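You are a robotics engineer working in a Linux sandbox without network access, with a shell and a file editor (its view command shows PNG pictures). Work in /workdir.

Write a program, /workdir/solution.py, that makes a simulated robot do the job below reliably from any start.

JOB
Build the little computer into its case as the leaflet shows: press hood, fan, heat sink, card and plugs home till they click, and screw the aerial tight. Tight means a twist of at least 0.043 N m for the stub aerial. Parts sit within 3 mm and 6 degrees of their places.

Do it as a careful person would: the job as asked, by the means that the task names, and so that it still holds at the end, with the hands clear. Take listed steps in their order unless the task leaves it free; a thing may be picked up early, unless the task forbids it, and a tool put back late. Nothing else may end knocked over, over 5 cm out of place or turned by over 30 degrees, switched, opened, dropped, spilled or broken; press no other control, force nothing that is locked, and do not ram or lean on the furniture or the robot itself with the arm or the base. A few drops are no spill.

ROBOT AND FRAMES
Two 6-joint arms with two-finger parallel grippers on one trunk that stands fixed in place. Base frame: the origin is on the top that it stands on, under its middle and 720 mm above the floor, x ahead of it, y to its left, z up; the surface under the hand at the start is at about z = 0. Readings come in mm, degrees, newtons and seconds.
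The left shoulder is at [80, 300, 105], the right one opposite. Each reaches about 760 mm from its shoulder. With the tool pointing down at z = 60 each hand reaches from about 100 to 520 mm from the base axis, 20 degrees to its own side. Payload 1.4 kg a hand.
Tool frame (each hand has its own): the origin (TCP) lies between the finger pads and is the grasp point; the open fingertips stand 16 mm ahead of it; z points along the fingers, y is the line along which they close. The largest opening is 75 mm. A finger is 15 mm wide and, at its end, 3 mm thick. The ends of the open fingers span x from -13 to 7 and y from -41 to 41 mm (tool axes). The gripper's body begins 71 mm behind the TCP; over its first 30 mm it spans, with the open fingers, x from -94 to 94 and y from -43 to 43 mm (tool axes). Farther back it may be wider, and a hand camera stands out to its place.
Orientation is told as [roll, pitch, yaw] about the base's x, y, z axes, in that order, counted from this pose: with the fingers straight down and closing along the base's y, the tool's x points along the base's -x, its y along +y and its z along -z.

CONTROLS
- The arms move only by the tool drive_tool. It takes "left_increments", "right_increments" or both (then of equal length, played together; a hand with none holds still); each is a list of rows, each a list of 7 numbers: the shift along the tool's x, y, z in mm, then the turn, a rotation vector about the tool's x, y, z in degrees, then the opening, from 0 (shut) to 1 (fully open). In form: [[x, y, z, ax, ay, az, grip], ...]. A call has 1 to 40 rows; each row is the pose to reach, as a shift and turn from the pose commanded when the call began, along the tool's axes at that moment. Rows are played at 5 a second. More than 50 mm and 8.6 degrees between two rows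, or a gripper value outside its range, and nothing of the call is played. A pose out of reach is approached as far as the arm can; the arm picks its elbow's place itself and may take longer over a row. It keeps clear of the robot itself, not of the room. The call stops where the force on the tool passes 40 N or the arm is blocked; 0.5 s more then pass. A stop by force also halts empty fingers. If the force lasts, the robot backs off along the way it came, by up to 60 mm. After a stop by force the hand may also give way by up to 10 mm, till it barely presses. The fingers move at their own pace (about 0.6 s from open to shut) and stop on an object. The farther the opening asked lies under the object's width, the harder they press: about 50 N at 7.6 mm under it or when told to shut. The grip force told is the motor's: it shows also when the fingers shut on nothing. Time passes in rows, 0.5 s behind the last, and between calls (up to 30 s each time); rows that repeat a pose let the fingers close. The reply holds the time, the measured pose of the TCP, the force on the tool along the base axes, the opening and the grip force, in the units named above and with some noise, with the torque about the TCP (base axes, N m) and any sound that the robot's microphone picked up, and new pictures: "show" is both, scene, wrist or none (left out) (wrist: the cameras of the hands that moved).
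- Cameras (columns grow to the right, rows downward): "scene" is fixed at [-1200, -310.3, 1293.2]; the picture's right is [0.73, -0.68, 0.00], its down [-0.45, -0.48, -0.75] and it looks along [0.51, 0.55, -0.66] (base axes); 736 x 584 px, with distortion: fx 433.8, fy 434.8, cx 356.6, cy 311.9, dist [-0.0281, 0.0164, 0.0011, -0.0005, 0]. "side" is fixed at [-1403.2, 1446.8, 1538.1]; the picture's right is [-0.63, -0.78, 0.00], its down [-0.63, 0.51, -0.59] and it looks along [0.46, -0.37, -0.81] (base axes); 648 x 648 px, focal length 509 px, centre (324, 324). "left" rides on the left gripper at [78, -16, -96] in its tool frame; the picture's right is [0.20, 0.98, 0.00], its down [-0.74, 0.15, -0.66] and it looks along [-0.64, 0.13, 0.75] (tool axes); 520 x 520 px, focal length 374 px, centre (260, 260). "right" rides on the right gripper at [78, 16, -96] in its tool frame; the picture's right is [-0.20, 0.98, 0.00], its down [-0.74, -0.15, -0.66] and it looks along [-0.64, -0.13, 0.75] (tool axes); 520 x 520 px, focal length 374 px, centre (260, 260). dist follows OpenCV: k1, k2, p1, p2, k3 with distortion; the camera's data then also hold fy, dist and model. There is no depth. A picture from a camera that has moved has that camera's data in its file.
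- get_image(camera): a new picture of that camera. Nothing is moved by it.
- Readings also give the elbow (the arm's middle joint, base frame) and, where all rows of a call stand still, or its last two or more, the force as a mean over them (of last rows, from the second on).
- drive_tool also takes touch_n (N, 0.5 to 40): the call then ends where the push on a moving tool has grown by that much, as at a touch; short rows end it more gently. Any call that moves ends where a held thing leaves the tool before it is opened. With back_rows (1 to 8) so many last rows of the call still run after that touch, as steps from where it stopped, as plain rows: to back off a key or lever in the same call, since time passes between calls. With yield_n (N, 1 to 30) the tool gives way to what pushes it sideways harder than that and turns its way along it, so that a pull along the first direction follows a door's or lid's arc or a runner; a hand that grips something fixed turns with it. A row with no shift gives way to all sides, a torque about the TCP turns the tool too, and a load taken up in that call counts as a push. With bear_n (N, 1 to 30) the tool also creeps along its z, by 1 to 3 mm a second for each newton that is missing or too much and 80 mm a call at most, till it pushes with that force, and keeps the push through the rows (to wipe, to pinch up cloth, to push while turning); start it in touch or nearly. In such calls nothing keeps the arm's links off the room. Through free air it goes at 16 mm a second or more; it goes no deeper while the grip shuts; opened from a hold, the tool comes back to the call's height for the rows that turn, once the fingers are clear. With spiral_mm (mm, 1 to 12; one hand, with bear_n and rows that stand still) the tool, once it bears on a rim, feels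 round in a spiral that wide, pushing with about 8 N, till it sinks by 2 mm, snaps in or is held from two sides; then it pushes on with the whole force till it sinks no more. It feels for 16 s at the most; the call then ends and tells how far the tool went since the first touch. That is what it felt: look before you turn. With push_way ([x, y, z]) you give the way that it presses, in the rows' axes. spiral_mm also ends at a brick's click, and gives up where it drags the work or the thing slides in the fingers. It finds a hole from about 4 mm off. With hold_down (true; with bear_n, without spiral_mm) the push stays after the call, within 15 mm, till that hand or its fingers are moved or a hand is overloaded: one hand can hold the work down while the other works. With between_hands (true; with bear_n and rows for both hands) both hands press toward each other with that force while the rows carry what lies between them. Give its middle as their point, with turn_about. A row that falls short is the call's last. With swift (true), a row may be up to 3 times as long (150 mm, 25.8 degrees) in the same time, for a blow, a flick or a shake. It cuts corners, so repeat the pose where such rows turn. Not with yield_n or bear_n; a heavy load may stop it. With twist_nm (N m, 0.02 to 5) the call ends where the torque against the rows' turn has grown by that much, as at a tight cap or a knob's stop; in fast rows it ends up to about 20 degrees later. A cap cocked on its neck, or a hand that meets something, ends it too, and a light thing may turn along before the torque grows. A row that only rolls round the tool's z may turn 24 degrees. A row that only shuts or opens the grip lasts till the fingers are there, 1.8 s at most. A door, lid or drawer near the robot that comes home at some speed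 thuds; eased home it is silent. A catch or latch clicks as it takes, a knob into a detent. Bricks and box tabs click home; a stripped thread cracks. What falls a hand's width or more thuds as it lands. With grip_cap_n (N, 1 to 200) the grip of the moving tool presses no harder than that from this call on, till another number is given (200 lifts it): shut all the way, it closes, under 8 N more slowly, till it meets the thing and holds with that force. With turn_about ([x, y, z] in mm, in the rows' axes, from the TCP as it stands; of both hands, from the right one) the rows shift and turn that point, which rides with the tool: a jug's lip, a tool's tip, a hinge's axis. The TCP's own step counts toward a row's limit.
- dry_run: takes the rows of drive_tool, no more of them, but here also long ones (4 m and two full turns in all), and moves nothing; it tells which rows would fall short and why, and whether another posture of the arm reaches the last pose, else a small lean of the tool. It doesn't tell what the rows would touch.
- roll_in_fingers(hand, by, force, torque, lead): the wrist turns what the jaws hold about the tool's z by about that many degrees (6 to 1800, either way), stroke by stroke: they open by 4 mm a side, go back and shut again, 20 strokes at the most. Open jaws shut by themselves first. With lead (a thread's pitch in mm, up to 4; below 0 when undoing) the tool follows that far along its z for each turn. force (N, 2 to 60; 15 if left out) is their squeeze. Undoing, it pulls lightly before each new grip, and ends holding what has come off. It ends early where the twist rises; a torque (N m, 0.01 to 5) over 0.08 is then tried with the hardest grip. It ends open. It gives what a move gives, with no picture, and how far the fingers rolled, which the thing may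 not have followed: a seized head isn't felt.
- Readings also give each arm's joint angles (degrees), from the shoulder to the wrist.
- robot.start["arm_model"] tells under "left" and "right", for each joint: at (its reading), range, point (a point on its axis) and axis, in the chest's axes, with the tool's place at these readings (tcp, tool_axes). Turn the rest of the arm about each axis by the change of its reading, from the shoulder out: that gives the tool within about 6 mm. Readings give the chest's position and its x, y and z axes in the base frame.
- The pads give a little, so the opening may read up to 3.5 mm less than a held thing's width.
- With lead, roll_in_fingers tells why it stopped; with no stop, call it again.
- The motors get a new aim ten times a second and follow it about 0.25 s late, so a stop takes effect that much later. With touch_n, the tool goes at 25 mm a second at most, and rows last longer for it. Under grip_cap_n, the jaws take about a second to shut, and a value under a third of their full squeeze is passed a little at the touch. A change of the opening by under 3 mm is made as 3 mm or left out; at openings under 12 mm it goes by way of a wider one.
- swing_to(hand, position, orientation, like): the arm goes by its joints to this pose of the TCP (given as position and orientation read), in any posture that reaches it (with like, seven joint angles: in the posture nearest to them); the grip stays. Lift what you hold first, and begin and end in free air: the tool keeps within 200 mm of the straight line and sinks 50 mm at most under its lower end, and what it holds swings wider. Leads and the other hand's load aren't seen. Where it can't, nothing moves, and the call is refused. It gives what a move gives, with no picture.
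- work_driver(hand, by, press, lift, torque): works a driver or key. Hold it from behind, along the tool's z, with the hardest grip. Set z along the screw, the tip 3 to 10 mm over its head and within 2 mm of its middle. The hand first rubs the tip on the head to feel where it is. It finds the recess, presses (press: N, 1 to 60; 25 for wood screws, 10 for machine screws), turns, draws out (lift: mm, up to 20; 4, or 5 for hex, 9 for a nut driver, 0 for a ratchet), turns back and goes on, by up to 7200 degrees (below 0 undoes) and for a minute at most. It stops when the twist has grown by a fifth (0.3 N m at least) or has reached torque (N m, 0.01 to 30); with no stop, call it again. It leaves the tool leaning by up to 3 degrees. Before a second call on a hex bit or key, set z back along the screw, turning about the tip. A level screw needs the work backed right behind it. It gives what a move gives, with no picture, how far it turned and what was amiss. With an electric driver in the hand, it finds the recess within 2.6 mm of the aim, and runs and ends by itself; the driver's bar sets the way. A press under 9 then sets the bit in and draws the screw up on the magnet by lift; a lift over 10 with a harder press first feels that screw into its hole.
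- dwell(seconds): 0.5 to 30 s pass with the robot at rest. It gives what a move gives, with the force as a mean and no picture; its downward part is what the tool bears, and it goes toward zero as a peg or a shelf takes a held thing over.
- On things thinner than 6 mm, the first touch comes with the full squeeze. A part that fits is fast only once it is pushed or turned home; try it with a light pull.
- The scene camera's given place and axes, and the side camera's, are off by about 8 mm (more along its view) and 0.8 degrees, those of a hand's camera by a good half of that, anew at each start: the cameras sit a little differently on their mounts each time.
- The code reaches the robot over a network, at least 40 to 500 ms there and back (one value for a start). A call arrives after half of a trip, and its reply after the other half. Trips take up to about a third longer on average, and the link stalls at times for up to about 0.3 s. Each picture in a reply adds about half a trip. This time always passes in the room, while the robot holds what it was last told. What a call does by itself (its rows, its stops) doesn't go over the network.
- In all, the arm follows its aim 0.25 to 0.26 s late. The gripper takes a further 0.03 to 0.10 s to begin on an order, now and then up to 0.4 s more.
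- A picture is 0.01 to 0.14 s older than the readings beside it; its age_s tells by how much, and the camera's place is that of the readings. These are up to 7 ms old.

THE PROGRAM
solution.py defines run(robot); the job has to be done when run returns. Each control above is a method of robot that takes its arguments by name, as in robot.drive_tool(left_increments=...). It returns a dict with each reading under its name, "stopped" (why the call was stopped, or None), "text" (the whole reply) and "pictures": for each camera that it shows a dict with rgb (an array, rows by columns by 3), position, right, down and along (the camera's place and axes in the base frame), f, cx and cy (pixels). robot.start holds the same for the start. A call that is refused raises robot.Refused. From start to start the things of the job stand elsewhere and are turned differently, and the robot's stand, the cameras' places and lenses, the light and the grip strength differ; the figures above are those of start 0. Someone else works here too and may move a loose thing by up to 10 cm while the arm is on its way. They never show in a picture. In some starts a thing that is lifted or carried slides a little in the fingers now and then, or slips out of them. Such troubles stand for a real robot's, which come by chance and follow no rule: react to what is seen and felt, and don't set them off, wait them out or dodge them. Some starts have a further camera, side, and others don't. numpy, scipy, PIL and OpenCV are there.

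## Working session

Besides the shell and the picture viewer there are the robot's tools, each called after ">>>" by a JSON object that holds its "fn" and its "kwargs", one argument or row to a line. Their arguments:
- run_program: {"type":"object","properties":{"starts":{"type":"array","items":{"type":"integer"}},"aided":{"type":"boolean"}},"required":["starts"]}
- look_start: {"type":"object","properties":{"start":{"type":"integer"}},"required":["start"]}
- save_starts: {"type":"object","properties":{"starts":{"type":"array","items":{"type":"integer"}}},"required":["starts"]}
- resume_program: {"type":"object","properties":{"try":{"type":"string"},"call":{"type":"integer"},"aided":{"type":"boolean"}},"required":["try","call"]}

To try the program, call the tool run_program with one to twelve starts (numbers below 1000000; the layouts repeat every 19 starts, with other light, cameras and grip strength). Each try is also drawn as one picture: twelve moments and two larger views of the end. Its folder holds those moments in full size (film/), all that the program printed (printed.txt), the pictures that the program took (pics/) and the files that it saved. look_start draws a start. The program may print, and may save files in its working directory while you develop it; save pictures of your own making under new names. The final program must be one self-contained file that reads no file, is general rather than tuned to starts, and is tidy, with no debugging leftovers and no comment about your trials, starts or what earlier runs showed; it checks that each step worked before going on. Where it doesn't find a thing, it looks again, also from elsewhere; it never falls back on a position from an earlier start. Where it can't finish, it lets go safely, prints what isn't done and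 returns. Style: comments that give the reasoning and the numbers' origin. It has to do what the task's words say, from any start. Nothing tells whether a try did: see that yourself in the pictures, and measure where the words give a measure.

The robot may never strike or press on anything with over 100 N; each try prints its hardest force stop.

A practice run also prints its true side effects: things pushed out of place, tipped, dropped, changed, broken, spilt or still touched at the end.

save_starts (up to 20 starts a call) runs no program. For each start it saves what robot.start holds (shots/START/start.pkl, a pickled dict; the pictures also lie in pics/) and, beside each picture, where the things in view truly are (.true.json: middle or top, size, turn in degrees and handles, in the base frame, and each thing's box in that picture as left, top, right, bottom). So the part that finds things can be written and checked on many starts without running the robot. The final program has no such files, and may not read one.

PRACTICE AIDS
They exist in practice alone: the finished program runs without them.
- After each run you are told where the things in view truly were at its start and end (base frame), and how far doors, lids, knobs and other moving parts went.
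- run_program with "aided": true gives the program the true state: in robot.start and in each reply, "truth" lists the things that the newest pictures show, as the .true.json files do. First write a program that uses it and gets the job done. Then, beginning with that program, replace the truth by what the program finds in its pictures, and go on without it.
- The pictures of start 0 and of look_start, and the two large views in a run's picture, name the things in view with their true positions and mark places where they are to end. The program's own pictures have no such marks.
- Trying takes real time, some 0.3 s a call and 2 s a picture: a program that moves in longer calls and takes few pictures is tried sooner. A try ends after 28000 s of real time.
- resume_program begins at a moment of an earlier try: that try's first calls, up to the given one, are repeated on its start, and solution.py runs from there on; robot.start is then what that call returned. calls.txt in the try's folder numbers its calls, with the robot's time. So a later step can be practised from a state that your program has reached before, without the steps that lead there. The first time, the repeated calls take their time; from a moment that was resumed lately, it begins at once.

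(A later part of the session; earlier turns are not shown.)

```bash
cd /workdir; cat src/p2_vision.py
```

```text
# ---------------------------------------------------------------------------------------------
# Pictures: fitting a shape's edges to those that a picture shows.

class Lens:
    def __init__(self, picture):
        self.focal, self.size = picture["f"], np.array(picture["rgb"].shape[1::-1])
        self.centre = np.array([picture["cx"], picture["cy"]]) - 0.5

    def project(self, points):
        return self.focal * points[..., :2] / points[..., 2:] + self.centre

    def inside(self, points, margin=3):
        pixels = self.project(points)
        return (points[..., 2] > 20) & ((pixels > margin) & (pixels < self.size - 1 - margin)).all(-1)

    @staticmethod
    def sample(image, pixels, how=cv2.INTER_LINEAR):
        pixels = pixels.astype(np.float32)
        return cv2.remap(image, pixels[..., 0], pixels[..., 1], how, borderMode=cv2.BORDER_REPLICATE)


class Picture(Lens):
    FAINT = 0.06  # the contrast, as a part of the brightness for each pixel, of an edge that counts half

    def __init__(self, picture):
        super().__init__(picture)
        self.rgb = picture["rgb"]  #D
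        self.image = cv2.GaussianBlur(picture["rgb"].astype(np.float32) / 255, (0, 0), 0.6)
        self.gx, self.gy = (cv2.Scharr(self.image, cv2.CV_32F, *way) / 32 for way in ((1, 0), (0, 1)))
        self.light = self.image.mean(2) + 0.08
        self.maps, self.colours = None, {}

    def tint(self):
        """The logarithms of red to green, of blue to green and of brightness, less the table's,
        which takes out the camera's colour cast. The table is the commonest colour near its tan."""
        logs = np.log(self.image + 0.03)
        tint = np.dstack([logs[..., 0] - logs[..., 1], logs[..., 2] - logs[..., 1], logs.mean(2)])
        some, table = tint[::4, ::4].reshape(-1, 3), np.array([0.16, -0.26, 0])
        for width in (0.12, 0.08, 0.05, 0.05):
            table = np.average(some, 0, np.exp(-0.5 * (norm((some - table)[:, :2]) / width) ** 2) + 1e-12)
        return tint - table.astype(np.float32)

    def likeness(self, colour):
        """How like the colour each pixel is, or one within two pixels of it (0 to 1)."""
        if colour not in self.colours:
            mean, spread = np.array(colour, np.float32)
            self.colours[colour] = cv2.dilate(np.exp(-0.5 * (((self.tint - mean) / spread) ** 2).sum(2)), np.ones((4, 4)))
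        return self.colours[colour]

    def bare(self):
        """Where the picture shows nothing but table: roughly its colour, in light or shade, and no
        edge. The leaflets' paper is like that too, but only in patches under 60 pixels wide."""
        plain = np.hypot(norm(self.gx), norm(self.gy)) < self.FAINT * self.light
        tan = norm((cv2.blur(self.tint, (3, 3))[..., :2] - (0.04, -0.04)) / (0.16, 0.17)) < 1
        mask = cv2.morphologyEx(np.uint8(plain & tan), cv2.MORPH_OPEN, np.ones((7, 7)))
        patches = cv2.connectedComponents(mask)[1]
        return np.uint8(np.isin(patches, patches[cv2.distanceTransform(np.pad(mask, 1), cv2.DIST_L2, 3)[1:-1, 1:-1] > 30]))

    def visible(self, shape, at, others):
        """The edge samples in view, for a shape at this pose to the camera and the others round it."""
        eye = inv(at)[:3, 3]
        to_eye = unit(eye - shape.points)
        a, b = (to_eye * shape.face).sum(1), (to_eye * shape.other_face).sum(1)
        k = np.flatnonzero(np.where(shape.sharp, np.maximum(a, b) > 0.06, a * b < 0) & (shape.weight > 0))
        k = k[self.inside(carry(at, shape.points[k]))]
        k = k[~shape.hides(eye, shape.points[k])]
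        for other, other_at, grow in others:
            back = inv(other_at)
            k = k[~other.hides(back[:3, 3], carry(back @ at, shape.points[k]), grow)]
        return k

    def lines(self, shape, at, k):
        """For these samples: place to the camera, pixel, normal in the picture, and weight in pixels."""
        points = carry(at, shape.points[k])
        pixels = self.project(points)
        along = 10 * (self.project(points + 0.1 * shape.way[k] @ at[:3, :3].T) - pixels)
        return points, pixels, unit(along)[:, ::-1] * (-1, 1), norm(along) * shape.length[k] * shape.weight[k]

    def match(self, pixels, normals, spread):
        """How far along each normal the likeliest edge lies, and how sure it is (0 to 1)."""
        reach = np.ceil(2.2 * spread + 1)
        offsets = np.arange(-reach, reach + 0.01, 0.5)
        at = pixels[:, None] + offsets[:, None] * normals[:, None]
        gx, gy = (self.sample(g, at, cv2.INTER_CUBIC) for g in (self.gx, self.gy))
        nx, ny = normals.T[..., None, None]
        across, along = norm(gx * nx + gy * ny), norm(gy * nx - gx * ny)[:, 1:-1]
        a, b, c = across[:, :-2], across[:, 1:-1], across[:, 2:]
        peaks = offsets[1:-1] + 0.25 * np.clip((a - c) / np.minimum(a - 2 * b + c, -1e-9), -1, 1)
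        contrast = np.maximum(b - 1.2 * along, 0) / self.sample(self.light, at)[:, 1:-1]
        sure = ((b >= a) & (b > c)) * contrast ** 2 / (contrast ** 2 + self.FAINT ** 2)
        merit = sure * (1 + 1.5 * np.minimum(contrast, 0.5)) * np.exp(-0.5 * (peaks / spread) ** 2)
        best = np.arange(len(merit)), merit.argmax(1)
        return peaks[best], sure[best]

    def slopes(self, points, normals, at):
        """How each sample moves along its normal, in pixels, for a small motion of the shape."""
        g = np.c_[normals, -(normals * points[:, :2]).sum(1) / points[:, 2]] * (self.focal / points[:, 2:])
        return np.c_[g @ at[:3, :3], np.radians(np.cross(points - at[:3, 3], g) @ at[:3, :3])]

    def fit(self, shape, at, prior, cov, others, spreads=(3, 2, 1.4, 1, 1, 0.8)):
        """Pulls the shape onto the picture's edges, within ever narrower bands (pixels)."""
        stiffness = np.linalg.inv(cov)
        for i, spread in enumerate(spreads):
            if i % 3 == 0:
                k = self.visible(shape, at, others)
            if len(k) < 20:
                return NO_FIT
            points, pixels, normals, weight = self.lines(shape, at, k)
            miss, sure = self.match(pixels, normals, spread)
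            slopes, pull, d = self.slopes(points, normals, at), stiffness @ diff(at, prior), np.zeros(6)
            for _ in range(3):
                # Blur ties neighbouring pixels together: three of them count as one measurement.
                w = sure * weight / 3 / ((spread / 2) ** 2 + (miss - slopes @ d) ** 2)
                info = slopes.T @ (slopes * w[:, None])
                d = np.linalg.solve(info + stiffness, slopes.T @ (w * miss) + pull)
            at = at @ step(d)
        miss = miss - slopes @ d
        score = np.average(sure * np.exp(-0.5 * (miss / 0.7) ** 2), weights=weight)
        return Fit(at, float(score), float(weight.sum()), info, slopes.T @ (w * miss))

    def edge_maps(self):
        """For each of 12 directions, how much nearer an edge of it lies than is usual thereabouts."""
        if self.maps is None:
            xx, xy, yy = ((a * b).sum(2) for a, b in ((self.gx, self.gx), (self.gx, self.gy), (self.gy, self.gy)))
            power = np.hypot(xx - yy, 2 * xy)
            sure = power / (power + (1.3 * self.FAINT * self.light) ** 2)
            heading = np.arctan2(2 * xy, xx - yy)
            self.maps = []
            for angle in np.arange(12) * np.pi / 6:
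                m = sure * np.maximum(3 * np.cos(heading - np.float32(angle)) - 2, 0)
                m = cv2.GaussianBlur(cv2.dilate(m, np.ones((2, 2))), (0, 0), 1.0)
                self.maps.append(m - 0.7 * cv2.blur(m, (15, 15)))
        return self.maps

    def slide(self, shape, at, cov, k, reach, samples=150):
        """The best match of the edge samples k within reach pixels, and the likeliest pose that gives it."""
        k = k[self.inside(carry(at, shape.points[k]))]
        if len(k) < 20:
            return 0.0, at
        points, pixels, normals, weight = self.lines(shape, at, k)
        picks = np.searchsorted(np.cumsum(weight), (np.arange(samples) + 0.5) / samples * weight.sum())
        ways = np.round(np.arctan2(normals[picks, 1], normals[picks, 0]) * 12 / np.pi).astype(int) % 12
        maps, votes = self.edge_maps(), np.zeros((2 * reach + 1, 2 * reach + 1), np.float32)
        for (u, v), way in zip(np.round(pixels[picks] + 0.5).astype(int), ways):
            top, left = max(reach - v, 0), max(reach - u, 0)
            patch = maps[way][v - reach + top:v + reach + 1, u - reach + left:u + reach + 1]
            votes[top:top + patch.shape[0], left:left + patch.shape[1]] += patch
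        shift = np.array(np.unravel_index(votes.argmax(), votes.shape))[::-1] - reach
        middle = carry(inv(at), points[picks].mean(0))
        goal = self.project(carry(at, middle)) + shift
        for _ in range(3):
            point = carry(at, middle)
            slopes = self.slopes(np.array([point, point]), np.eye(2), at)
            at = at @ step(cov @ slopes.T @ np.linalg.solve(slopes @ cov @ slopes.T, goal - self.project(point)))
        return float(votes.max()) / samples, at

    def search(self, shape, at, cov, others, keep=3):
        """Fits a shape that may be further off than fit reaches: up to 2.5 deviations of cov."""
        points = carry(at, shape.sparse)
        points = points[self.inside(points)]
        if len(points) < 5:
            return NO_FIT
        root = np.linalg.cholesky(cov)
        moves = np.stack([self.slopes(points, np.tile(way, (len(points), 1)), at) @ root for way in np.eye(2)], 1)
        reach = int(np.clip(3 * np.linalg.norm(moves.mean(0), 2), 4, 70))
        # Sliding covers any shift in the picture. What is left over (mostly turn and size) is
        # tried in steps of 2.5 pixels or more, along the two ways in which it is largest.
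        _, sizes, ways = np.linalg.svd((moves - moves.mean(0)).reshape(-1, 6) / np.sqrt(len(points)), False)
        counts = np.minimum(np.floor(sizes[:2] + 0.2), (5, 2))
        strides = 2.5 / np.maximum(counts + 0.5, 1)
        k = self.visible(shape, at, others)
        slid = [self.slide(shape, at @ step(root @ ((mix * strides) @ ways[:2])), cov, k, reach)
                for mix in itertools.product(*(np.arange(-n, n + 1) for n in counts))]
        slid.sort(key=lambda found: -found[0])
        widest = max(3.0, 2.5 * sizes[2], *(strides * sizes[:2]))
        spreads = np.geomspace(widest, 0.8, 4 + round(3 * np.log(widest)))
        return max((self.fit(shape, start, at, cov, others, spreads) for _, start in slid[:keep]), key=lambda fit: fit.score)


@dataclass
class Fit:
    at: np.ndarray    # the shape's pose to the camera
    score: float      # the part of its visible edges that the picture bears out
    pixels: float     # the length of these edges
    info: np.ndarray  # what the picture alone tells of the pose (inverse covariance) ...
    pull: np.ndarray  # ... and where it would move it (times info)


NO_FIT = Fit(np.eye(4), 0.0, 0.0, np.zeros((6, 6)), np.zeros(6))
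```

```bash
cd /workdir; cat src/p3_arm.py
```

```text
# ---------------------------------------------------------------------------------------------
# An arm as its motors read it.

class Arm:
    JOINTS = [0, 1, 3, 4, 5, 6]  # the third of the seven that are listed does not move
    # Friction stops each joint this far short of its aim. The amount repeats well, so a joint
    # that always arrives from the same side, aimed that much beyond, lands within 0.1 degrees.
    LAG = np.array([0.38, 0.95, 0.75, 0.58, 0.75, 0.6])
    # The sides to arrive from: those of a hand that sinks; the first and fifth cancel sideways.
    ARRIVE = np.array([1, 1, 1, -1, 1, 1])
    RUN_UP = np.array([0.7, 1.1, 1.1, 1.1, 1.0, 0.9])  # longer than a joint's jerk as it breaks loose
    JERK = 0.3  # a joint that breaks loose jumps about this far: smaller moves are left out
    STIFFNESS = np.array([1.4, 1.4, 1.4, 0.175, 0.175, 0.175])  # N m a degree, from lag and force readings

    def __init__(self, robot, side):
        self.robot, self.side = robot, side
        model, chest = robot.start["arm_model"][side], robot.start["chest position"]
        self.zero = np.array(model["at"])[self.JOINTS]
        self.points = np.array(model["point"])[self.JOINTS] + chest
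        self.axes = unit(np.array(model["axis"])[self.JOINTS])
        self.limits = np.array(model["range"], float)[self.JOINTS].T
        # Leaning back further or folding tighter, the arm would meet its own stand; at 12 degrees
        # the elbow is straight, and near that small moves of the tool need large ones of the joints.
        self.limits[0, 1], self.limits[:, 2], self.limits[1, 3] = -55, (22, 158), 86.5
        self.tool_at_zero = frame(np.transpose(model["tool_axes"]), np.add(model["tcp"], chest))
        self.clicks = 0
        self.read(robot.start)
        self.aim, self.doubt, self.grip = self.tool, 1.0, min(self.opening / WIDEST, 1)
        self.surprise = np.zeros(6)  #D

    def chain(self, joints):
        """The tool's pose, and a point and the axis of each joint."""
        m, points, axes = np.eye(4), [], []
        for point, axis, angle in zip(self.points, self.axes, joints - self.zero):
            points.append(carry(m, point))
            axes.append(m[:3, :3] @ axis)
            link = pose(turn=axis * angle)
            link[:3, 3] = point - link[:3, :3] @ point
            m = m @ link
        return m @ self.tool_at_zero, np.array(points), np.array(axes)

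    def forward(self, joints):
        return self.chain(joints)[0]

    def guess(self, goal):
        """Joint angles that point the arm at a pose, with the elbow up."""
        reach = goal[:2, 3] - self.points[0, :2]
        bearing, yaw = np.degrees(np.arctan2([reach[1], -goal[0, 1]], [reach[0], goal[1, 1]]))
        return np.array([bearing, 0, 0, 0, 0, wrap(bearing - yaw)]) * self.axes[0, 2] + (0, 20, 90, 70, 90, 0)

    def solve(self, goal, seed=None, margin=None):
        """Joint angles for a pose, or None. With a margin they keep so far inside their
        limits, and the tool leans as much as that needs."""
        joints, weights = np.array(self.guess(goal) if seed is None else seed, float), np.array([1, 1, 1, 0.5, 0.5, 0.5])
        for _ in range(25):
            tool, points, axes = self.chain(joints)
            error = weights * (np.kron(np.eye(2), tool[:3, :3]) @ diff(tool, goal))
            slopes = weights[:, None] * np.c_[np.radians(np.cross(axes, tool[:3, 3] - points)), axes].T
            held, allowed = np.zeros(6), np.zeros(6)
            for _ in range(1 if margin is None else 3):
                move = np.linalg.solve(slopes.T @ slopes + np.diag(0.002 + held), slopes.T @ error + held * allowed)
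                move *= 25 / max(np.abs(move).max(), 25)
                if margin is not None:
                    clipped = np.clip(joints + move, self.limits[0] + margin, self.limits[1] - margin) - joints
                    over = np.abs(clipped - move) > 1e-6
                    held[over], allowed[over] = 1e4, clipped[over]
            joints += move
            if np.abs(move).max() < 0.01:
                return joints if norm(error[:3]) < (0.1 if margin is None else 5) else None
        return None

    def slack(self, joints):
        """How far the joints stay from their limits, their lag allowed for."""
        return -np.inf if joints is None else (np.minimum(joints - self.limits[0], self.limits[1] - joints) - self.LAG).min()

    def read(self, reply):
        self.reply = reply
        self.clicks += any(line.startswith("heard") and ("snap" in line or "click" in line) for line in reply["text"].splitlines())
        roll, pitch, yaw = reply[self.side + "_orientation"]
        turned = flat(yaw=yaw) @ pose(turn=(0, pitch, 0)) @ pose(turn=(roll, 0, 0))
        self.tool = pose(reply[self.side + "_position"]) @ turned @ DOWN
        listed = np.array(reply[self.side + "_joint angles"])[self.JOINTS]
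        solved = self.solve(self.tool, listed)  # the pose is told more finely than the angles
        self.joints = listed if solved is None else solved
        self.opening = reply[self.side + "_opening"]

    def push(self):
        """The upward force on the tool; friction alone shows as up to 4 N."""
        return self.reply[self.side + "_ft_force"][2]

    def aimed(self):
        joints = self.solve(self.aim, self.joints)
        return self.joints if joints is None else joints

    def rows(self, poses):
        rows = [np.zeros(6)]
        for goal in poses:
            row = diff(self.aim, goal)
            # Beyond half a turn, the rotation vector must go on growing and not flip round.
            row[3:] = min(row[3:], row[3:] - 360 * unit(row[3:]), key=lambda turn: norm(turn - rows[-1][3:]))
            rows.append(row)
        return {self.side + "_increments": [row.tolist() + [self.grip] for row in rows[1:]]}

    def passes(self, poses):
        """Asks the arm whether it could play these poses, clear of its stops and of the robot itself."""
        some = poses[::-int(np.ceil(len(poses) / 40))][::-1]
        try:
            return "fall short" not in self.robot.dry_run(**self.rows(some))["text"]
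        except self.robot.Refused:
            return False

    def drive(self, poses, grip=None, **options):
        """Plays the poses as rows; tells whether all were played. Rows count from the pose last
        commanded, which is not told, so it is kept in aim, and guessed anew after any stop."""
        if any(goal is not self.aim for goal in poses) and not self.passes(poses):
            print("   DRY", self.robot.dry)  #D
            raise Trouble(f"the {self.side} arm would fall short")
        self.grip = self.grip if grip is None else float(np.clip(grip, 0, 1))
        show = options.pop("show", "none")
        for first in range(0, len(poses), 40):
            part = poses[first:first + 40]
            options["show"] = show if first + 40 >= len(poses) else "none"
            try:
                self.read(self.robot.drive_tool(**self.rows(part), **options))
            except self.robot.Refused as refusal:
                raise Trouble(f"a move was refused: {refusal}") from refusal
            self.aim = part[-1]
            if self.reply["stopped"] or "out of reach" in self.reply["text"]:
                self.aim, self.doubt = self.tool, 1.0
                return False
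        return True

    def steady(self):
        """Makes the aim certain again: a swing sets it, even one to where the tool already is."""
        place = {key: self.reply[f"{self.side}_{key}"] for key in ("position", "orientation")}
        try:
            tool = self.tool
            self.read(self.robot.swing_to(hand=self.side, like=self.reply[self.side + "_joint angles"], **place))
            self.aim, self.doubt = tool, 0.1
        except self.robot.Refused:
            self.doubt = 1.0

    def between(self, start, end, stride, turn):
        count = 1
        while True:
            way = np.linspace(start, end, count + 1)
            tools = [self.forward(joints) for joints in way]
            steps = np.array([diff(a, b) for a, b in zip(tools, tools[1:])])
            excess = max(norm(steps[:, :3]).max() / stride, norm(steps[:, 3:]).max() / turn)
            if excess <= 1:
                return list(way[1:])
            count = max(count + 1, int(count * excess))

    def through(self, stops, stride=45, turn=8.2):
        """Joint angles from the first stop through the others, that move the tool by at most
        stride mm and turn degrees each (a row may have 50 and 8.6)."""
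        return [joints for start, end in zip(stops, stops[1:]) for joints in self.between(start, end, stride, turn)]

    def follow(self, way, exact=False, **options):
        """Plays joint angles through free air. Where the joints end, less the lag that their
        last motion leaves, shows what was really commanded. That is averaged into aim: each
        ending scatters by 0.15 degrees, and the lag changes by 0.3 over 30 degrees of travel."""
        expected = self.joints
        for joints in way:
            expected = np.clip(expected, joints - self.LAG, joints + self.LAG)
        doubt = self.doubt + min(norm(way[-1] - self.joints) / 100, 0.4) ** 2 + 0.003
        if not self.drive([self.forward(joints) for joints in way], **options):
            return False
        gain = 0 if self.push() > 6 else doubt / (doubt + (0.15 if exact else 0.5) ** 2)
        self.surprise = self.joints - expected  #D
        self.aim, self.doubt = self.forward(way[-1] + gain * (self.joints - expected)), doubt * (1 - gain)
        return True

    def leading(self, way):
        """Rows for a way that starts where the joints are. Each joint is aimed ahead by its lag from
        the first row on, so that all of them start together."""
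        moves = np.diff(way, axis=0)
        ahead = self.LAG * np.clip(3 * moves / (np.abs(moves).mean(0) + 1e-9), -1, 1)
        return np.where(np.abs(moves).sum(0) > self.JERK, way[1:] + ahead, way[0])

    def rates(self, joints, point):
        """How a point of the tool moves with each joint, in mm a degree."""
        tool, points, axes = self.chain(joints)
        return np.radians(np.cross(axes, carry(tool, point) - points))

    def load(self, joints, point, force):
        """How far beyond these angles to aim, for the joints' springs to press straight down with
        this force at a point of the tool. (An aim that only lies deeper would tilt the soft wrist.)"""
        return -force * np.degrees(self.rates(joints, point)[:, 2]) / 1000 / self.STIFFNESS

    def swing(self, joints, point, drop):
        """The joint angles after the shoulder alone has lowered a point of the tool by drop."""
        return joints - np.eye(6)[1] * drop / self.rates(joints, point)[1, 2]

    def landing(self, joints, point):
        """The rows that bring every joint to its angle from the usual side. Some run-ups are
        lengthened, so that the given point of the tool comes straight down."""
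        sideways = (self.ARRIVE[:, None] * self.rates(joints, point))[:, :2].T
        longer = nnls(np.r_[sideways, np.diag([0.5, 9, 9, 0.3, 0.3, 9])], np.r_[-sideways @ self.RUN_UP, np.zeros(6)])[0]
        run_up = self.ARRIVE * (self.RUN_UP + longer)
        rows = [-run_up - self.ARRIVE * self.LAG] * 2 + [self.ARRIVE * self.LAG - left * run_up for left in (0.85, 0.4, 0, 0)]
        return list(np.clip(joints + rows, self.limits[0] + 2, self.limits[1] - 2))


# ---------------------------------------------------------------------------------------------
# What is known: a tree of frames with one covariance over all of them (an error-state Kalman
# filter). A part hangs from the table, a hand or another part; a camera from its hand.

class Belief:
    # What a joint's gear gives under the hand's weight, in degrees for each mm of its lever.
    SAG = np.array([0, 0.0009, 0.0009, 0.006, 0.006, 0])
    BIAS = np.array([1.2, 1.2, 1.2, 1.5, 1.5, 2.5])  # the readings' lasting errors
    STRAY = np.array([0.12, 0.12, 0.12, 0.2, 0.2, 0.2])  # and those that change with the posture

    def __init__(self, arms):
        self.arms, self.slots, self.cov = arms, {}, np.zeros((0, 0))
        self.parent, self.local, self.errors, self.posture = {}, {}, {}, {}
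        for side, arm in arms.items():
            self.put(side + " foot", "table", pose(arm.points[0]), (4, 4, 2, 0.5, 0.5, 0.5))
            camera = arm.robot.start["pictures"][side]
            mount = inv(arm.tool) @ frame(np.c_[camera["right"], camera["down"], camera["along"]], camera["position"])
            self.put(side + " eye", side, mount, (2.5, 2.5, 5.5, 0.35, 0.35, 0.35))
            for kind, spread in (("bias", self.BIAS), ("stray", self.STRAY)):
                self.renew((side, kind), spread)
                self.errors[side, kind] = np.zeros(6)
            self.posture[side] = arm.joints

    def renew(self, key, spread):
        if key not in self.slots:
            self.slots[key] = slice(len(self.cov), len(self.cov) + 6)
            self.cov = np.pad(self.cov, (0, 6))
        self.cov[self.slots[key]] = self.cov[:, self.slots[key]] = 0
        self.loosen(key, spread)

    def loosen(self, key, spread):
        """Adds doubt: six standard deviations, or a covariance."""
        self.cov[self.slots[key], self.slots[key]] += np.diag(np.square(spread)) if np.ndim(spread) == 1 else spread

    def put(self, name, parent, local, spread):
        self.parent[name], self.local[name] = parent, local
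        self.renew(name, spread)

    def attach(self, name, parent):
        """Hangs a frame from another parent, where it is."""
        local, slopes = self.relative(parent, name)
        change = np.eye(len(self.cov))
        change[self.slots[name]] = slopes
        self.parent[name], self.local[name], self.cov = parent, local, change @ self.cov @ change.T

    def offsets(self, side, joints):
        tool, points, axes = self.arms[side].chain(joints)
        levers = (np.cross(carry(tool, np.array([-35, 0, -100])) - points, (0, 0, -1)) * axes).sum(1)
        return self.errors[side, "bias"] + self.errors[side, "stray"] + self.SAG * levers

    def stand(self, side):
        return self.local[side + " foot"] @ pose(-self.arms[side].points[0])

    def tool_at(self, side, joints):
        """Where the tool truly is when the joints read so."""
        return self.stand(side) @ self.arms[side].forward(joints + self.offsets(side, joints))

    def joints_for(self, side, goal, seed=None, margin=None):
        """What the joints must read for the tool to be truly at the goal, or None."""
        arm, goal = self.arms[side], inv(self.stand(side)) @ goal
        joints = arm.solve(goal, seed)
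        if margin is None:
            return None if joints is None else joints - self.offsets(side, joints - self.offsets(side, joints))
        near = seed if joints is None else joints
        return arm.solve(goal @ inv(arm.forward(near + self.offsets(side, near))) @ arm.forward(near), seed, margin)

    def where(self, name):
        if name == "table":
            return np.eye(4)
        if name in self.arms:
            return self.tool_at(name, self.arms[name].joints)
        return self.where(self.parent[name]) @ self.local[name]

    def slopes(self, name):
        """How the frame moves, in the table's axes, with each number of the state."""
        if name == "table":
            return np.zeros((6, len(self.cov)))
        if name in self.arms:
            out, (_, points, axes) = self.slopes(name + " foot"), self.arms[name].chain(self.arms[name].joints)
            out[:, self.slots[name, "bias"]] = out[:, self.slots[name, "stray"]] = np.c_[np.radians(np.cross(points, axes)), axes].T
        else:
            out = self.slopes(self.parent[name])
            out[:, self.slots[name]] = adjoint(self.where(name))
        return out

    def relative(self, a, b):
        """The pose of b in a, and how it moves with the state."""
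        at = self.where(b)
        return inv(self.where(a)) @ at, adjoint(inv(at)) @ (self.slopes(b) - self.slopes(a))

    def moved(self, side):
        """The passing errors fade over some 40 degrees of motion, and new ones come."""
        joints, key = self.arms[side].joints, (side, "stray")
        kept = np.exp(-norm(joints - self.posture[side]) / 40 - 0.02)
        self.errors[key] *= kept
        self.cov[self.slots[key]] *= kept
        self.cov[:, self.slots[key]] *= kept
        self.loosen(key, self.STRAY * np.sqrt(1 - kept ** 2))
        self.posture[side] = joints

    def learn(self, eye, name, fit, floor):
        """Takes in a fit. No fit is better than the shape's sizes are: floor is its least covariance."""
        at, slopes = self.relative(eye, name)
        soften = np.linalg.inv(np.eye(6) + fit.info @ floor)
        info, evidence = soften @ fit.info, soften @ (fit.info @ diff(at, fit.at) + fit.pull)
        gain = self.cov @ slopes.T @ np.linalg.inv(np.eye(6) + info @ slopes @ self.cov @ slopes.T)
        change = gain @ evidence
        self.cov -= gain @ info @ slopes @ self.cov
        self.cov = (self.cov + self.cov.T) / 2
        for key, slot in self.slots.items():
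            if key in self.local:
                self.local[key] = self.local[key] @ step(change[slot])
            else:
                self.errors[key] += change[slot]
        for side, arm in self.arms.items():
            # The wrist's pitch cannot be aimed over 86.5 degrees, and may stick where it truly is at 88.
            arm.limits[1, 3] = min(86.5, 88 - self.errors[side, "bias"][3])
```

```bash
cd /workdir; cat src/p4_cell.py
```

```text
# ---------------------------------------------------------------------------------------------
# The parts, in the leaflet's order.

@dataclass
class Part:
    name: str
    shape: Shape
    host: str = None      # what it goes onto ...
    seat: tuple = None    # ... and where, in the host's frame
    turns: tuple = (0,)   # the yaws in which it fits there
    clear: float = 0.0    # how far over its seat it is well clear of everything
    lead: float = 0.0     # how far over its seat it stays when it misses its pins, socket or stud
    caught: float = 0.0   # how far it must have sunk to be pressed; sink, card and stick hardly sink unpressed
    play: float = 0.7     # how well it is lined up: about half of what its chamfers catch
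    holds: tuple = ()     # x, y, height of the fingertips, yaw of the closing line from y, width
    clicks: bool = True
    rest: float = 0.0     # how far over its seat it is let go


HALVES, QUARTERS, ROUND = (0, 180), (0, 90, 180, 270), tuple(range(0, 360, 30))
PARTS = {part.name: part for part in (
    Part("base", base_shape()),
    Part("holder", holder_shape()),
    # The board lies too flat to take by its edges: its two USB sockets make a handle.
    Part("board", board_shape(), "base", (0, 0, 15.9), (0,), 22, 6.5, 3.7, 0.8,
         ((22, -9.5, 7, 0, 25.7), (22, -8.5, 6.5, 90, 16)), clicks=False),
    Part("heat sink", sink_shape(), "board", (-18, -8, 1.9), QUARTERS, 19, 4, 4, 0.55, ((0, 0, 5, 0, 22), (0, 0, 5, 90, 22))),
    Part("card", card_shape(), "board", (-14, 19, 1.9), HALVES, 21, 5.5, 5.5, 0.6, ((0, 0, 12, 0, 4.7), (0, 0, 15, 90, 33))),
    Part("hood", hood_shape(), "base", (0, 0, 10), (0,), 24, 8, 5.5, 0.9, ((0, 0, 24, 0, 58.7),)),
    Part("fan", fan_shape(), "hood", (-18, -8, 37.8), QUARTERS, 21, 5.3, 3.7, 0.55, ((0, 0, 4, 0, 34), (0, 0, 4, 90, 34))),
    Part("aerial", aerial_shape(), "board", (26, 18, 8.7), ROUND, 28, 7, 4.2, 0.6,
         tuple((0, 0, 41, yaw, 10.8) for yaw in ROUND[:6]), clicks=False, rest=3),
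    Part("receiver", plug_shape(49.3), "board", (22.05, 0, 2.9), HALVES, 28, 11, 8, 0.6, ((0, 0, 35, 90, 18), (0, 0, 35, 0, 8.5))),
    Part("stick", plug_shape(57.3), "board", (22.05, -17, 2.9), HALVES, 28, 11, 10.7, 0.6, ((0, 0, 43, 90, 18), (0, 0, 43, 0, 8.5))),
)}
IN_HOLDER = {"aerial": (30.2, 20, 11.8), "receiver": (28, -20, 12), "stick": (-28, -20, 12)}
OTHER = {"left": "right", "right": "left"}
TIPS = np.array([-1.5, 0, 16])  # the middle of the fingers' ends, in the tool's frame
# The robot itself: a mast that leans back from a round foot, and the two arms' stands.
TRUNK = (Shape().turned((0, 0), [(0, 104), (60, 104)]).turned((0, 0), [(60, 80), (100, 80)])
         .hull([level(circle(46), (-2, 0), 100), level(circle(46), (-90, 0), 600)])
         .turned((60, 300), [(0, 70), (100, 70)]).turned((60, -300), [(0, 70), (100, 70)]).done(6))


# ---------------------------------------------------------------------------------------------
# The robot at its table: seeing, and getting about.

class Cell:
    GOOD = 0.45            # the least score of a true fit; false ones of small shapes reach 0.4
    OVERHEAD = 80          # the things about that are not modelled are lower than this
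    PARKED = np.array([-15, -10, 104, 80, 90, 0])  # high up and drawn in
    # Maps of the table have cells of 5 mm, with these middles.
    MAP = np.stack(np.meshgrid(np.arange(-200, 801, 5.0), np.arange(-900, 901, 5.0), indexing="ij"), -1)
    # How a part may move in the fingers, in the tool's axes: as they shut, as it is pressed, as it slips.
    CLOSING = (0.4, 1.5, 0.3, 1, 0.7, 1.5)
    PRESSED = (0.25, 0.2, 0.5, 0.4, 1, 0.3)
    SLIPPING = (0.8, 0.3, 4, 0.7, 5, 0.7)

    def __init__(self, robot):
        self.robot = robot
        self.arms = {side: Arm(robot, side) for side in ("left", "right")}
        self.belief = Belief(self.arms)
        self.held = {side: None for side in self.arms}
        self.seated = []
        self.stirred = set()  # held parts that may have moved in the fingers since they were measured
        self.clutter = np.full(self.MAP.shape[:2], -np.inf)  # how high unknown things may stand

    def known(self):
        return [name for name in PARTS if name in self.belief.parent]

    def picture(self, side):
        """The picture that came with the arm's last move, or else a new one."""
        arm = self.arms[side]
        if side not in arm.reply["pictures"]:
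            arm.reply["pictures"] = self.robot.get_image(camera=side)["pictures"]
        self.belief.moved(side)
        return Picture(arm.reply["pictures"][side])

    def hiders(self, side, but):
        """What may hide a shape from this camera, each grown by the doubt about its place."""
        to_eye = inv(self.belief.where(side + " eye"))
        things = [(PARTS[name].shape, to_eye @ self.belief.where(name), 0.3) for name in self.known() if name != but]
        opening = self.arms[side].opening + (3 if self.held[side] == but else 0)  # the pads sink into a held part
        return things + [(hand_shape(round(opening)), to_eye @ self.belief.where(side), 0.8)]

    def see_fingers(self, side, picture):
        """The open fingers show how the camera sits on its hand."""
        at, slopes = self.belief.relative(side + " eye", side)
        fit = picture.search(hand_shape(self.arms[side].opening), at, slopes @ self.belief.cov @ slopes.T, [])
        if fit.score > 0.5:
            self.belief.learn(side + " eye", side, fit, np.diag(np.square((0.3, 0.3, 0.3, 0.5, 0.5, 0.5))))
        return fit.score > 0.5

    def in_fingers(self, name, spread):
        to_part = adjoint(inv(self.belief.local[name]))
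        return to_part @ np.diag(np.square(spread)) @ to_part.T

    def play_of(self, name):
        """How the part may have got away from where it is believed to be, as a covariance."""
        parent = self.belief.parent[name]
        if parent in self.arms:
            return self.in_fingers(name, self.SLIPPING)
        return np.diag(np.square((6, 6, 0.1, 0.05, 0.05, 4) if parent == "table" else (1, 1, 2, 1.5, 1.5, 2)))

    def floor_of(self, name, at):
        """A fit's least error. Rounded edges and highlights shift an outline by some 0.2 mm, which
        on a small part looks like a large change of distance or tilt."""
        shape = PARTS[name].shape
        ray = (inv(at)[:3, 3] - shape.middle) * 0.25 / shape.radius
        floor = np.diag(np.square([0.1] * 3 + [np.degrees(0.15 / shape.radius)] * 3))
        floor[:3, :3] += np.outer(ray, ray)
        floor[5, 5] += 1e4 * (PARTS[name].turns == ROUND)  # nothing shows a round part's yaw
        to_origin = adjoint(pose(shape.middle))
        return to_origin @ floor @ to_origin.T * (3 if self.belief.parent[name] in self.arms else 1)

    def see(self, side, picture, name):
        """Measures a part in the picture; tells whether it was there."""
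        belief, shape, eye = self.belief, PARTS[name].shape, side + " eye"
        at, slopes = belief.relative(eye, name)
        cov, others = slopes @ belief.cov @ slopes.T, self.hiders(side, name)
        fit = picture.search(shape, at, cov + np.diag([0.04] * 6), others, keep=2)
        if fit.score < 0.75 and name not in self.seated:
            wide = picture.search(shape, at, cov + self.play_of(name), others)
            if wide.score > max(fit.score + 0.07, self.GOOD) and wide.pixels > 0.6 * fit.pixels:
                before, after = (picture.project(carry(m, shape.sparse)) for m in (at, wide.at))
                if norm(after - before).mean() > 1.5:
                    belief.loosen(name, self.play_of(name))
                    self.stirred.add(name)
                    fit = wide
                    print("   WIDE", name)  #D
        self.last = name, fit, others, at  #D
        if fit.score < self.GOOD or fit.pixels < 80:
            return False
        # A held part shows the same side in every picture: a second look would only repeat the errors.
        if belief.parent[name] not in self.arms or name in self.stirred:
            belief.learn(eye, name, fit, self.floor_of(name, at))
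        self.stirred.discard(name)
        return True

    def look(self, side, *names):
        """Measures the parts in a new picture; returns those that were not seen."""
        picture = self.picture(side)
        return [name for name in names if not self.see(side, picture, name)]

    def obstacles(self, but=()):
        loads = self.held.values()
        return [(PARTS[name].shape, self.belief.where(name)) for name in self.known()
                if name not in but and name not in loads] + [(TRUNK, np.eye(4))]

    def cells(self, points):
        index = np.round((points[..., :2] - self.MAP[0, 0]) / 5).astype(int)
        return tuple(np.moveaxis(np.clip(index, 0, np.subtract(self.MAP.shape[:2], 1)), -1, 0))

    def intrusion(self, points):
        """How deep the points may reach into unknown things."""
        return (self.clutter[self.cells(points)] - points[:, 2]).max()

    def is_free(self, side, way, floor, wary):
        """Whether the hand and its load keep over the floor, and 12 mm clear of all, at these joint angles."""
        moving = [(hand_shape(round(self.arms[side].opening)), np.eye(4))]
        if self.held[side]:
            moving.append((PARTS[self.held[side]].shape, self.belief.local[self.held[side]]))
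        things = self.obstacles() + [(hand_shape(75), self.belief.where(OTHER[side]))]
        for joints in way:
            tool = self.belief.tool_at(side, joints)
            for shape, local in moving:
                at = tool @ local
                points = carry(at, shape.sparse)
                if points[:, 2].min() < floor or wary and self.intrusion(points) > -10:
                    return False
                if any(gap(shape, at, other, other_at, 12) < (12 if wary else 3) for other, other_at in things):
                    return False
        return True

    def climb(self, side, joints, height, slant=False):
        """Joint angles up from these, until the tool is at this height. Far out, the wrist's
        range ends, and the tool leans."""
        way, tool = [joints], self.belief.tool_at(side, joints)
        rise = height - tool[2, 3]
        for up in np.linspace(0, rise, int(np.ceil(rise / 25)) + 1)[1:] if rise > 1 else ():
            joints = self.belief.joints_for(side, raised(tool, up, slant), joints, margin=4)
            if joints is None:
                break
            way.append(joints)
        return way

    def leg(self, side, joints, height):
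        """The climb at either end of a route. A hand leans to get into a tight or far place,
        and best leaves it along its fingers, where nothing is in the way of that."""
        if self.belief.tool_at(side, joints)[2, 2] > -0.99:
            way = self.climb(side, joints, height, slant=True)
            if self.is_free(side, way[1:], 0, True):
                return way
        return self.climb(side, joints, height)

    def route(self, side, end):
        """A way to these joint angles: up, across at the least height that is free, and down.
        It is given as the stops between which all joints move evenly."""
        arm, refusals = self.arms[side], 0
        far = norm(arm.tool[:2, 3] - arm.forward(end)[:2, 3]) > 40
        floor = self.OVERHEAD if far else 10
        for wary, height in itertools.product((True, False), range(100 if far else 40, 280, 20)):
            up, down = self.leg(side, arm.joints, height), self.leg(side, end, height)[::-1]
            if not self.is_free(side, [up[-1], down[0]], floor, wary):
                continue
            middle = (up[-1] + down[0]) / 2
            # Straight, drawn in, further out, or by the arm's own side.
            for bend in ([], [middle + (0, -15, 8, 0, 0, 0)], [middle + (0, 12, -16, 0, 0, 0)], [np.r_[self.PARKED[:5], middle[5]]]):
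                across = [up[-1]] + bend + [down[0]]
                if min(map(arm.slack, bend), default=1) > 0 and self.is_free(side, arm.through(across, 25), floor, wary):
                    # The arm runs 0.25 s behind and would cut the corners: it waits a row at each.
                    stops = up[1:] + up[1:][-1:] + across[1:] + down[:-1][:1] + down[1:]
                    if arm.passes([arm.forward(joints) for joints in arm.through([arm.aimed()] + stops)]):
                        return stops
                    refusals += 1
            if refusals > 7:
                break
        raise Trouble(f"no free way for the {side} arm")

    def play(self, side, stops, last=(), **options):
        """Moves through the stops, then plays the rows last."""
        arm = self.arms[side]
        if not arm.follow(arm.through([arm.aimed()] + stops) + list(last), **options):
            raise Trouble(f"the {side} arm was stopped: {arm.reply['stopped'] or 'out of reach'}")

    def reach(self, side, goal, lean=2.0, margin=1):
        """Joint angles for a pose. To keep them so far from their limits, the tool may lean so much."""
        joints = self.belief.joints_for(side, goal)
        if joints is None or self.arms[side].slack(joints) < margin - 1:
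            joints = self.belief.joints_for(side, goal, self.arms[side].guess(goal) if joints is None else joints, margin)
        if joints is None or norm(diff(goal, self.belief.tool_at(side, joints))[3:]) > lean:
            raise Trouble(f"the {side} arm cannot reach {goal[:3, 3].round()}")
        return joints

    def above(self, side, goal, rise, slant):
        """Joint angles from which the hand sees the goal, and can come down to it."""
        return self.climb(side, self.reach(side, goal), max(goal[2, 3] + rise + 15, 100), slant)[-1]

    def travel(self, side, joints, **options):
        self.play(side, self.route(side, joints), [joints] * 2, **options)

    def park(self, side):
        if np.abs(self.arms[side].joints - self.PARKED).max() > 5:
            self.travel(side, self.PARKED)

    def foot(self, side):
        """The point of the tool that comes down first: under the held part, or the fingertips."""
        return self.belief.local[self.held[side]][:3, 3] if self.held[side] else TIPS

    def land(self, side, joints, slant=False, **options):
        """A short, exact move; or a plain one, where the robot itself leaves no room for the run-up."""
        arm = self.arms[side]
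        rows = arm.landing(joints, self.foot(side))
        if not arm.passes([arm.forward(q) for q in rows]):
            return self.glide(side, self.belief.tool_at(side, joints), **options)
        rise = self.belief.where(side)[2, 3] - self.belief.tool_at(side, rows[0])[2, 3]
        stops = self.climb(side, joints, self.belief.tool_at(side, joints)[2, 3] + rise, slant)[:0:-1] if rise > 15 else []
        self.play(side, stops + rows[:1], rows[1:], exact=True, **options)

    def rows_through(self, side, poses):
        arm = self.arms[side]
        way = [arm.joints]
        for goal in poses:
            joints = self.belief.joints_for(side, goal, way[-1], margin=2)
            way.append(way[-1] if joints is None else joints)
        return list(arm.leading(np.array(way)))

    def line_to(self, side, goal, stride):
        start = self.belief.where(side)
        shift = diff(start, goal)
        count = int(np.ceil(max(norm(shift[:3]) / stride, norm(shift[3:]) / 4, 1)))
        return self.rows_through(side, [start @ step(shift * (i + 1) / count) for i in range(count)])

    def glide(self, side, goal, stride=8, **options):
        """A straight move at close quarters."""
        rows = self.line_to(side, goal, stride)
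        self.play(side, rows[:1], rows[1:] + rows[-1:] * 2, **options)

    def bear(self, side, rows, **options):
        """Plays rows in touch with something, where the joints' lag tells nothing of the aim."""
        arm = self.arms[side]
        return arm.drive([arm.forward(joints) for joints in arm.through([arm.aimed()] + rows)], **options)
```

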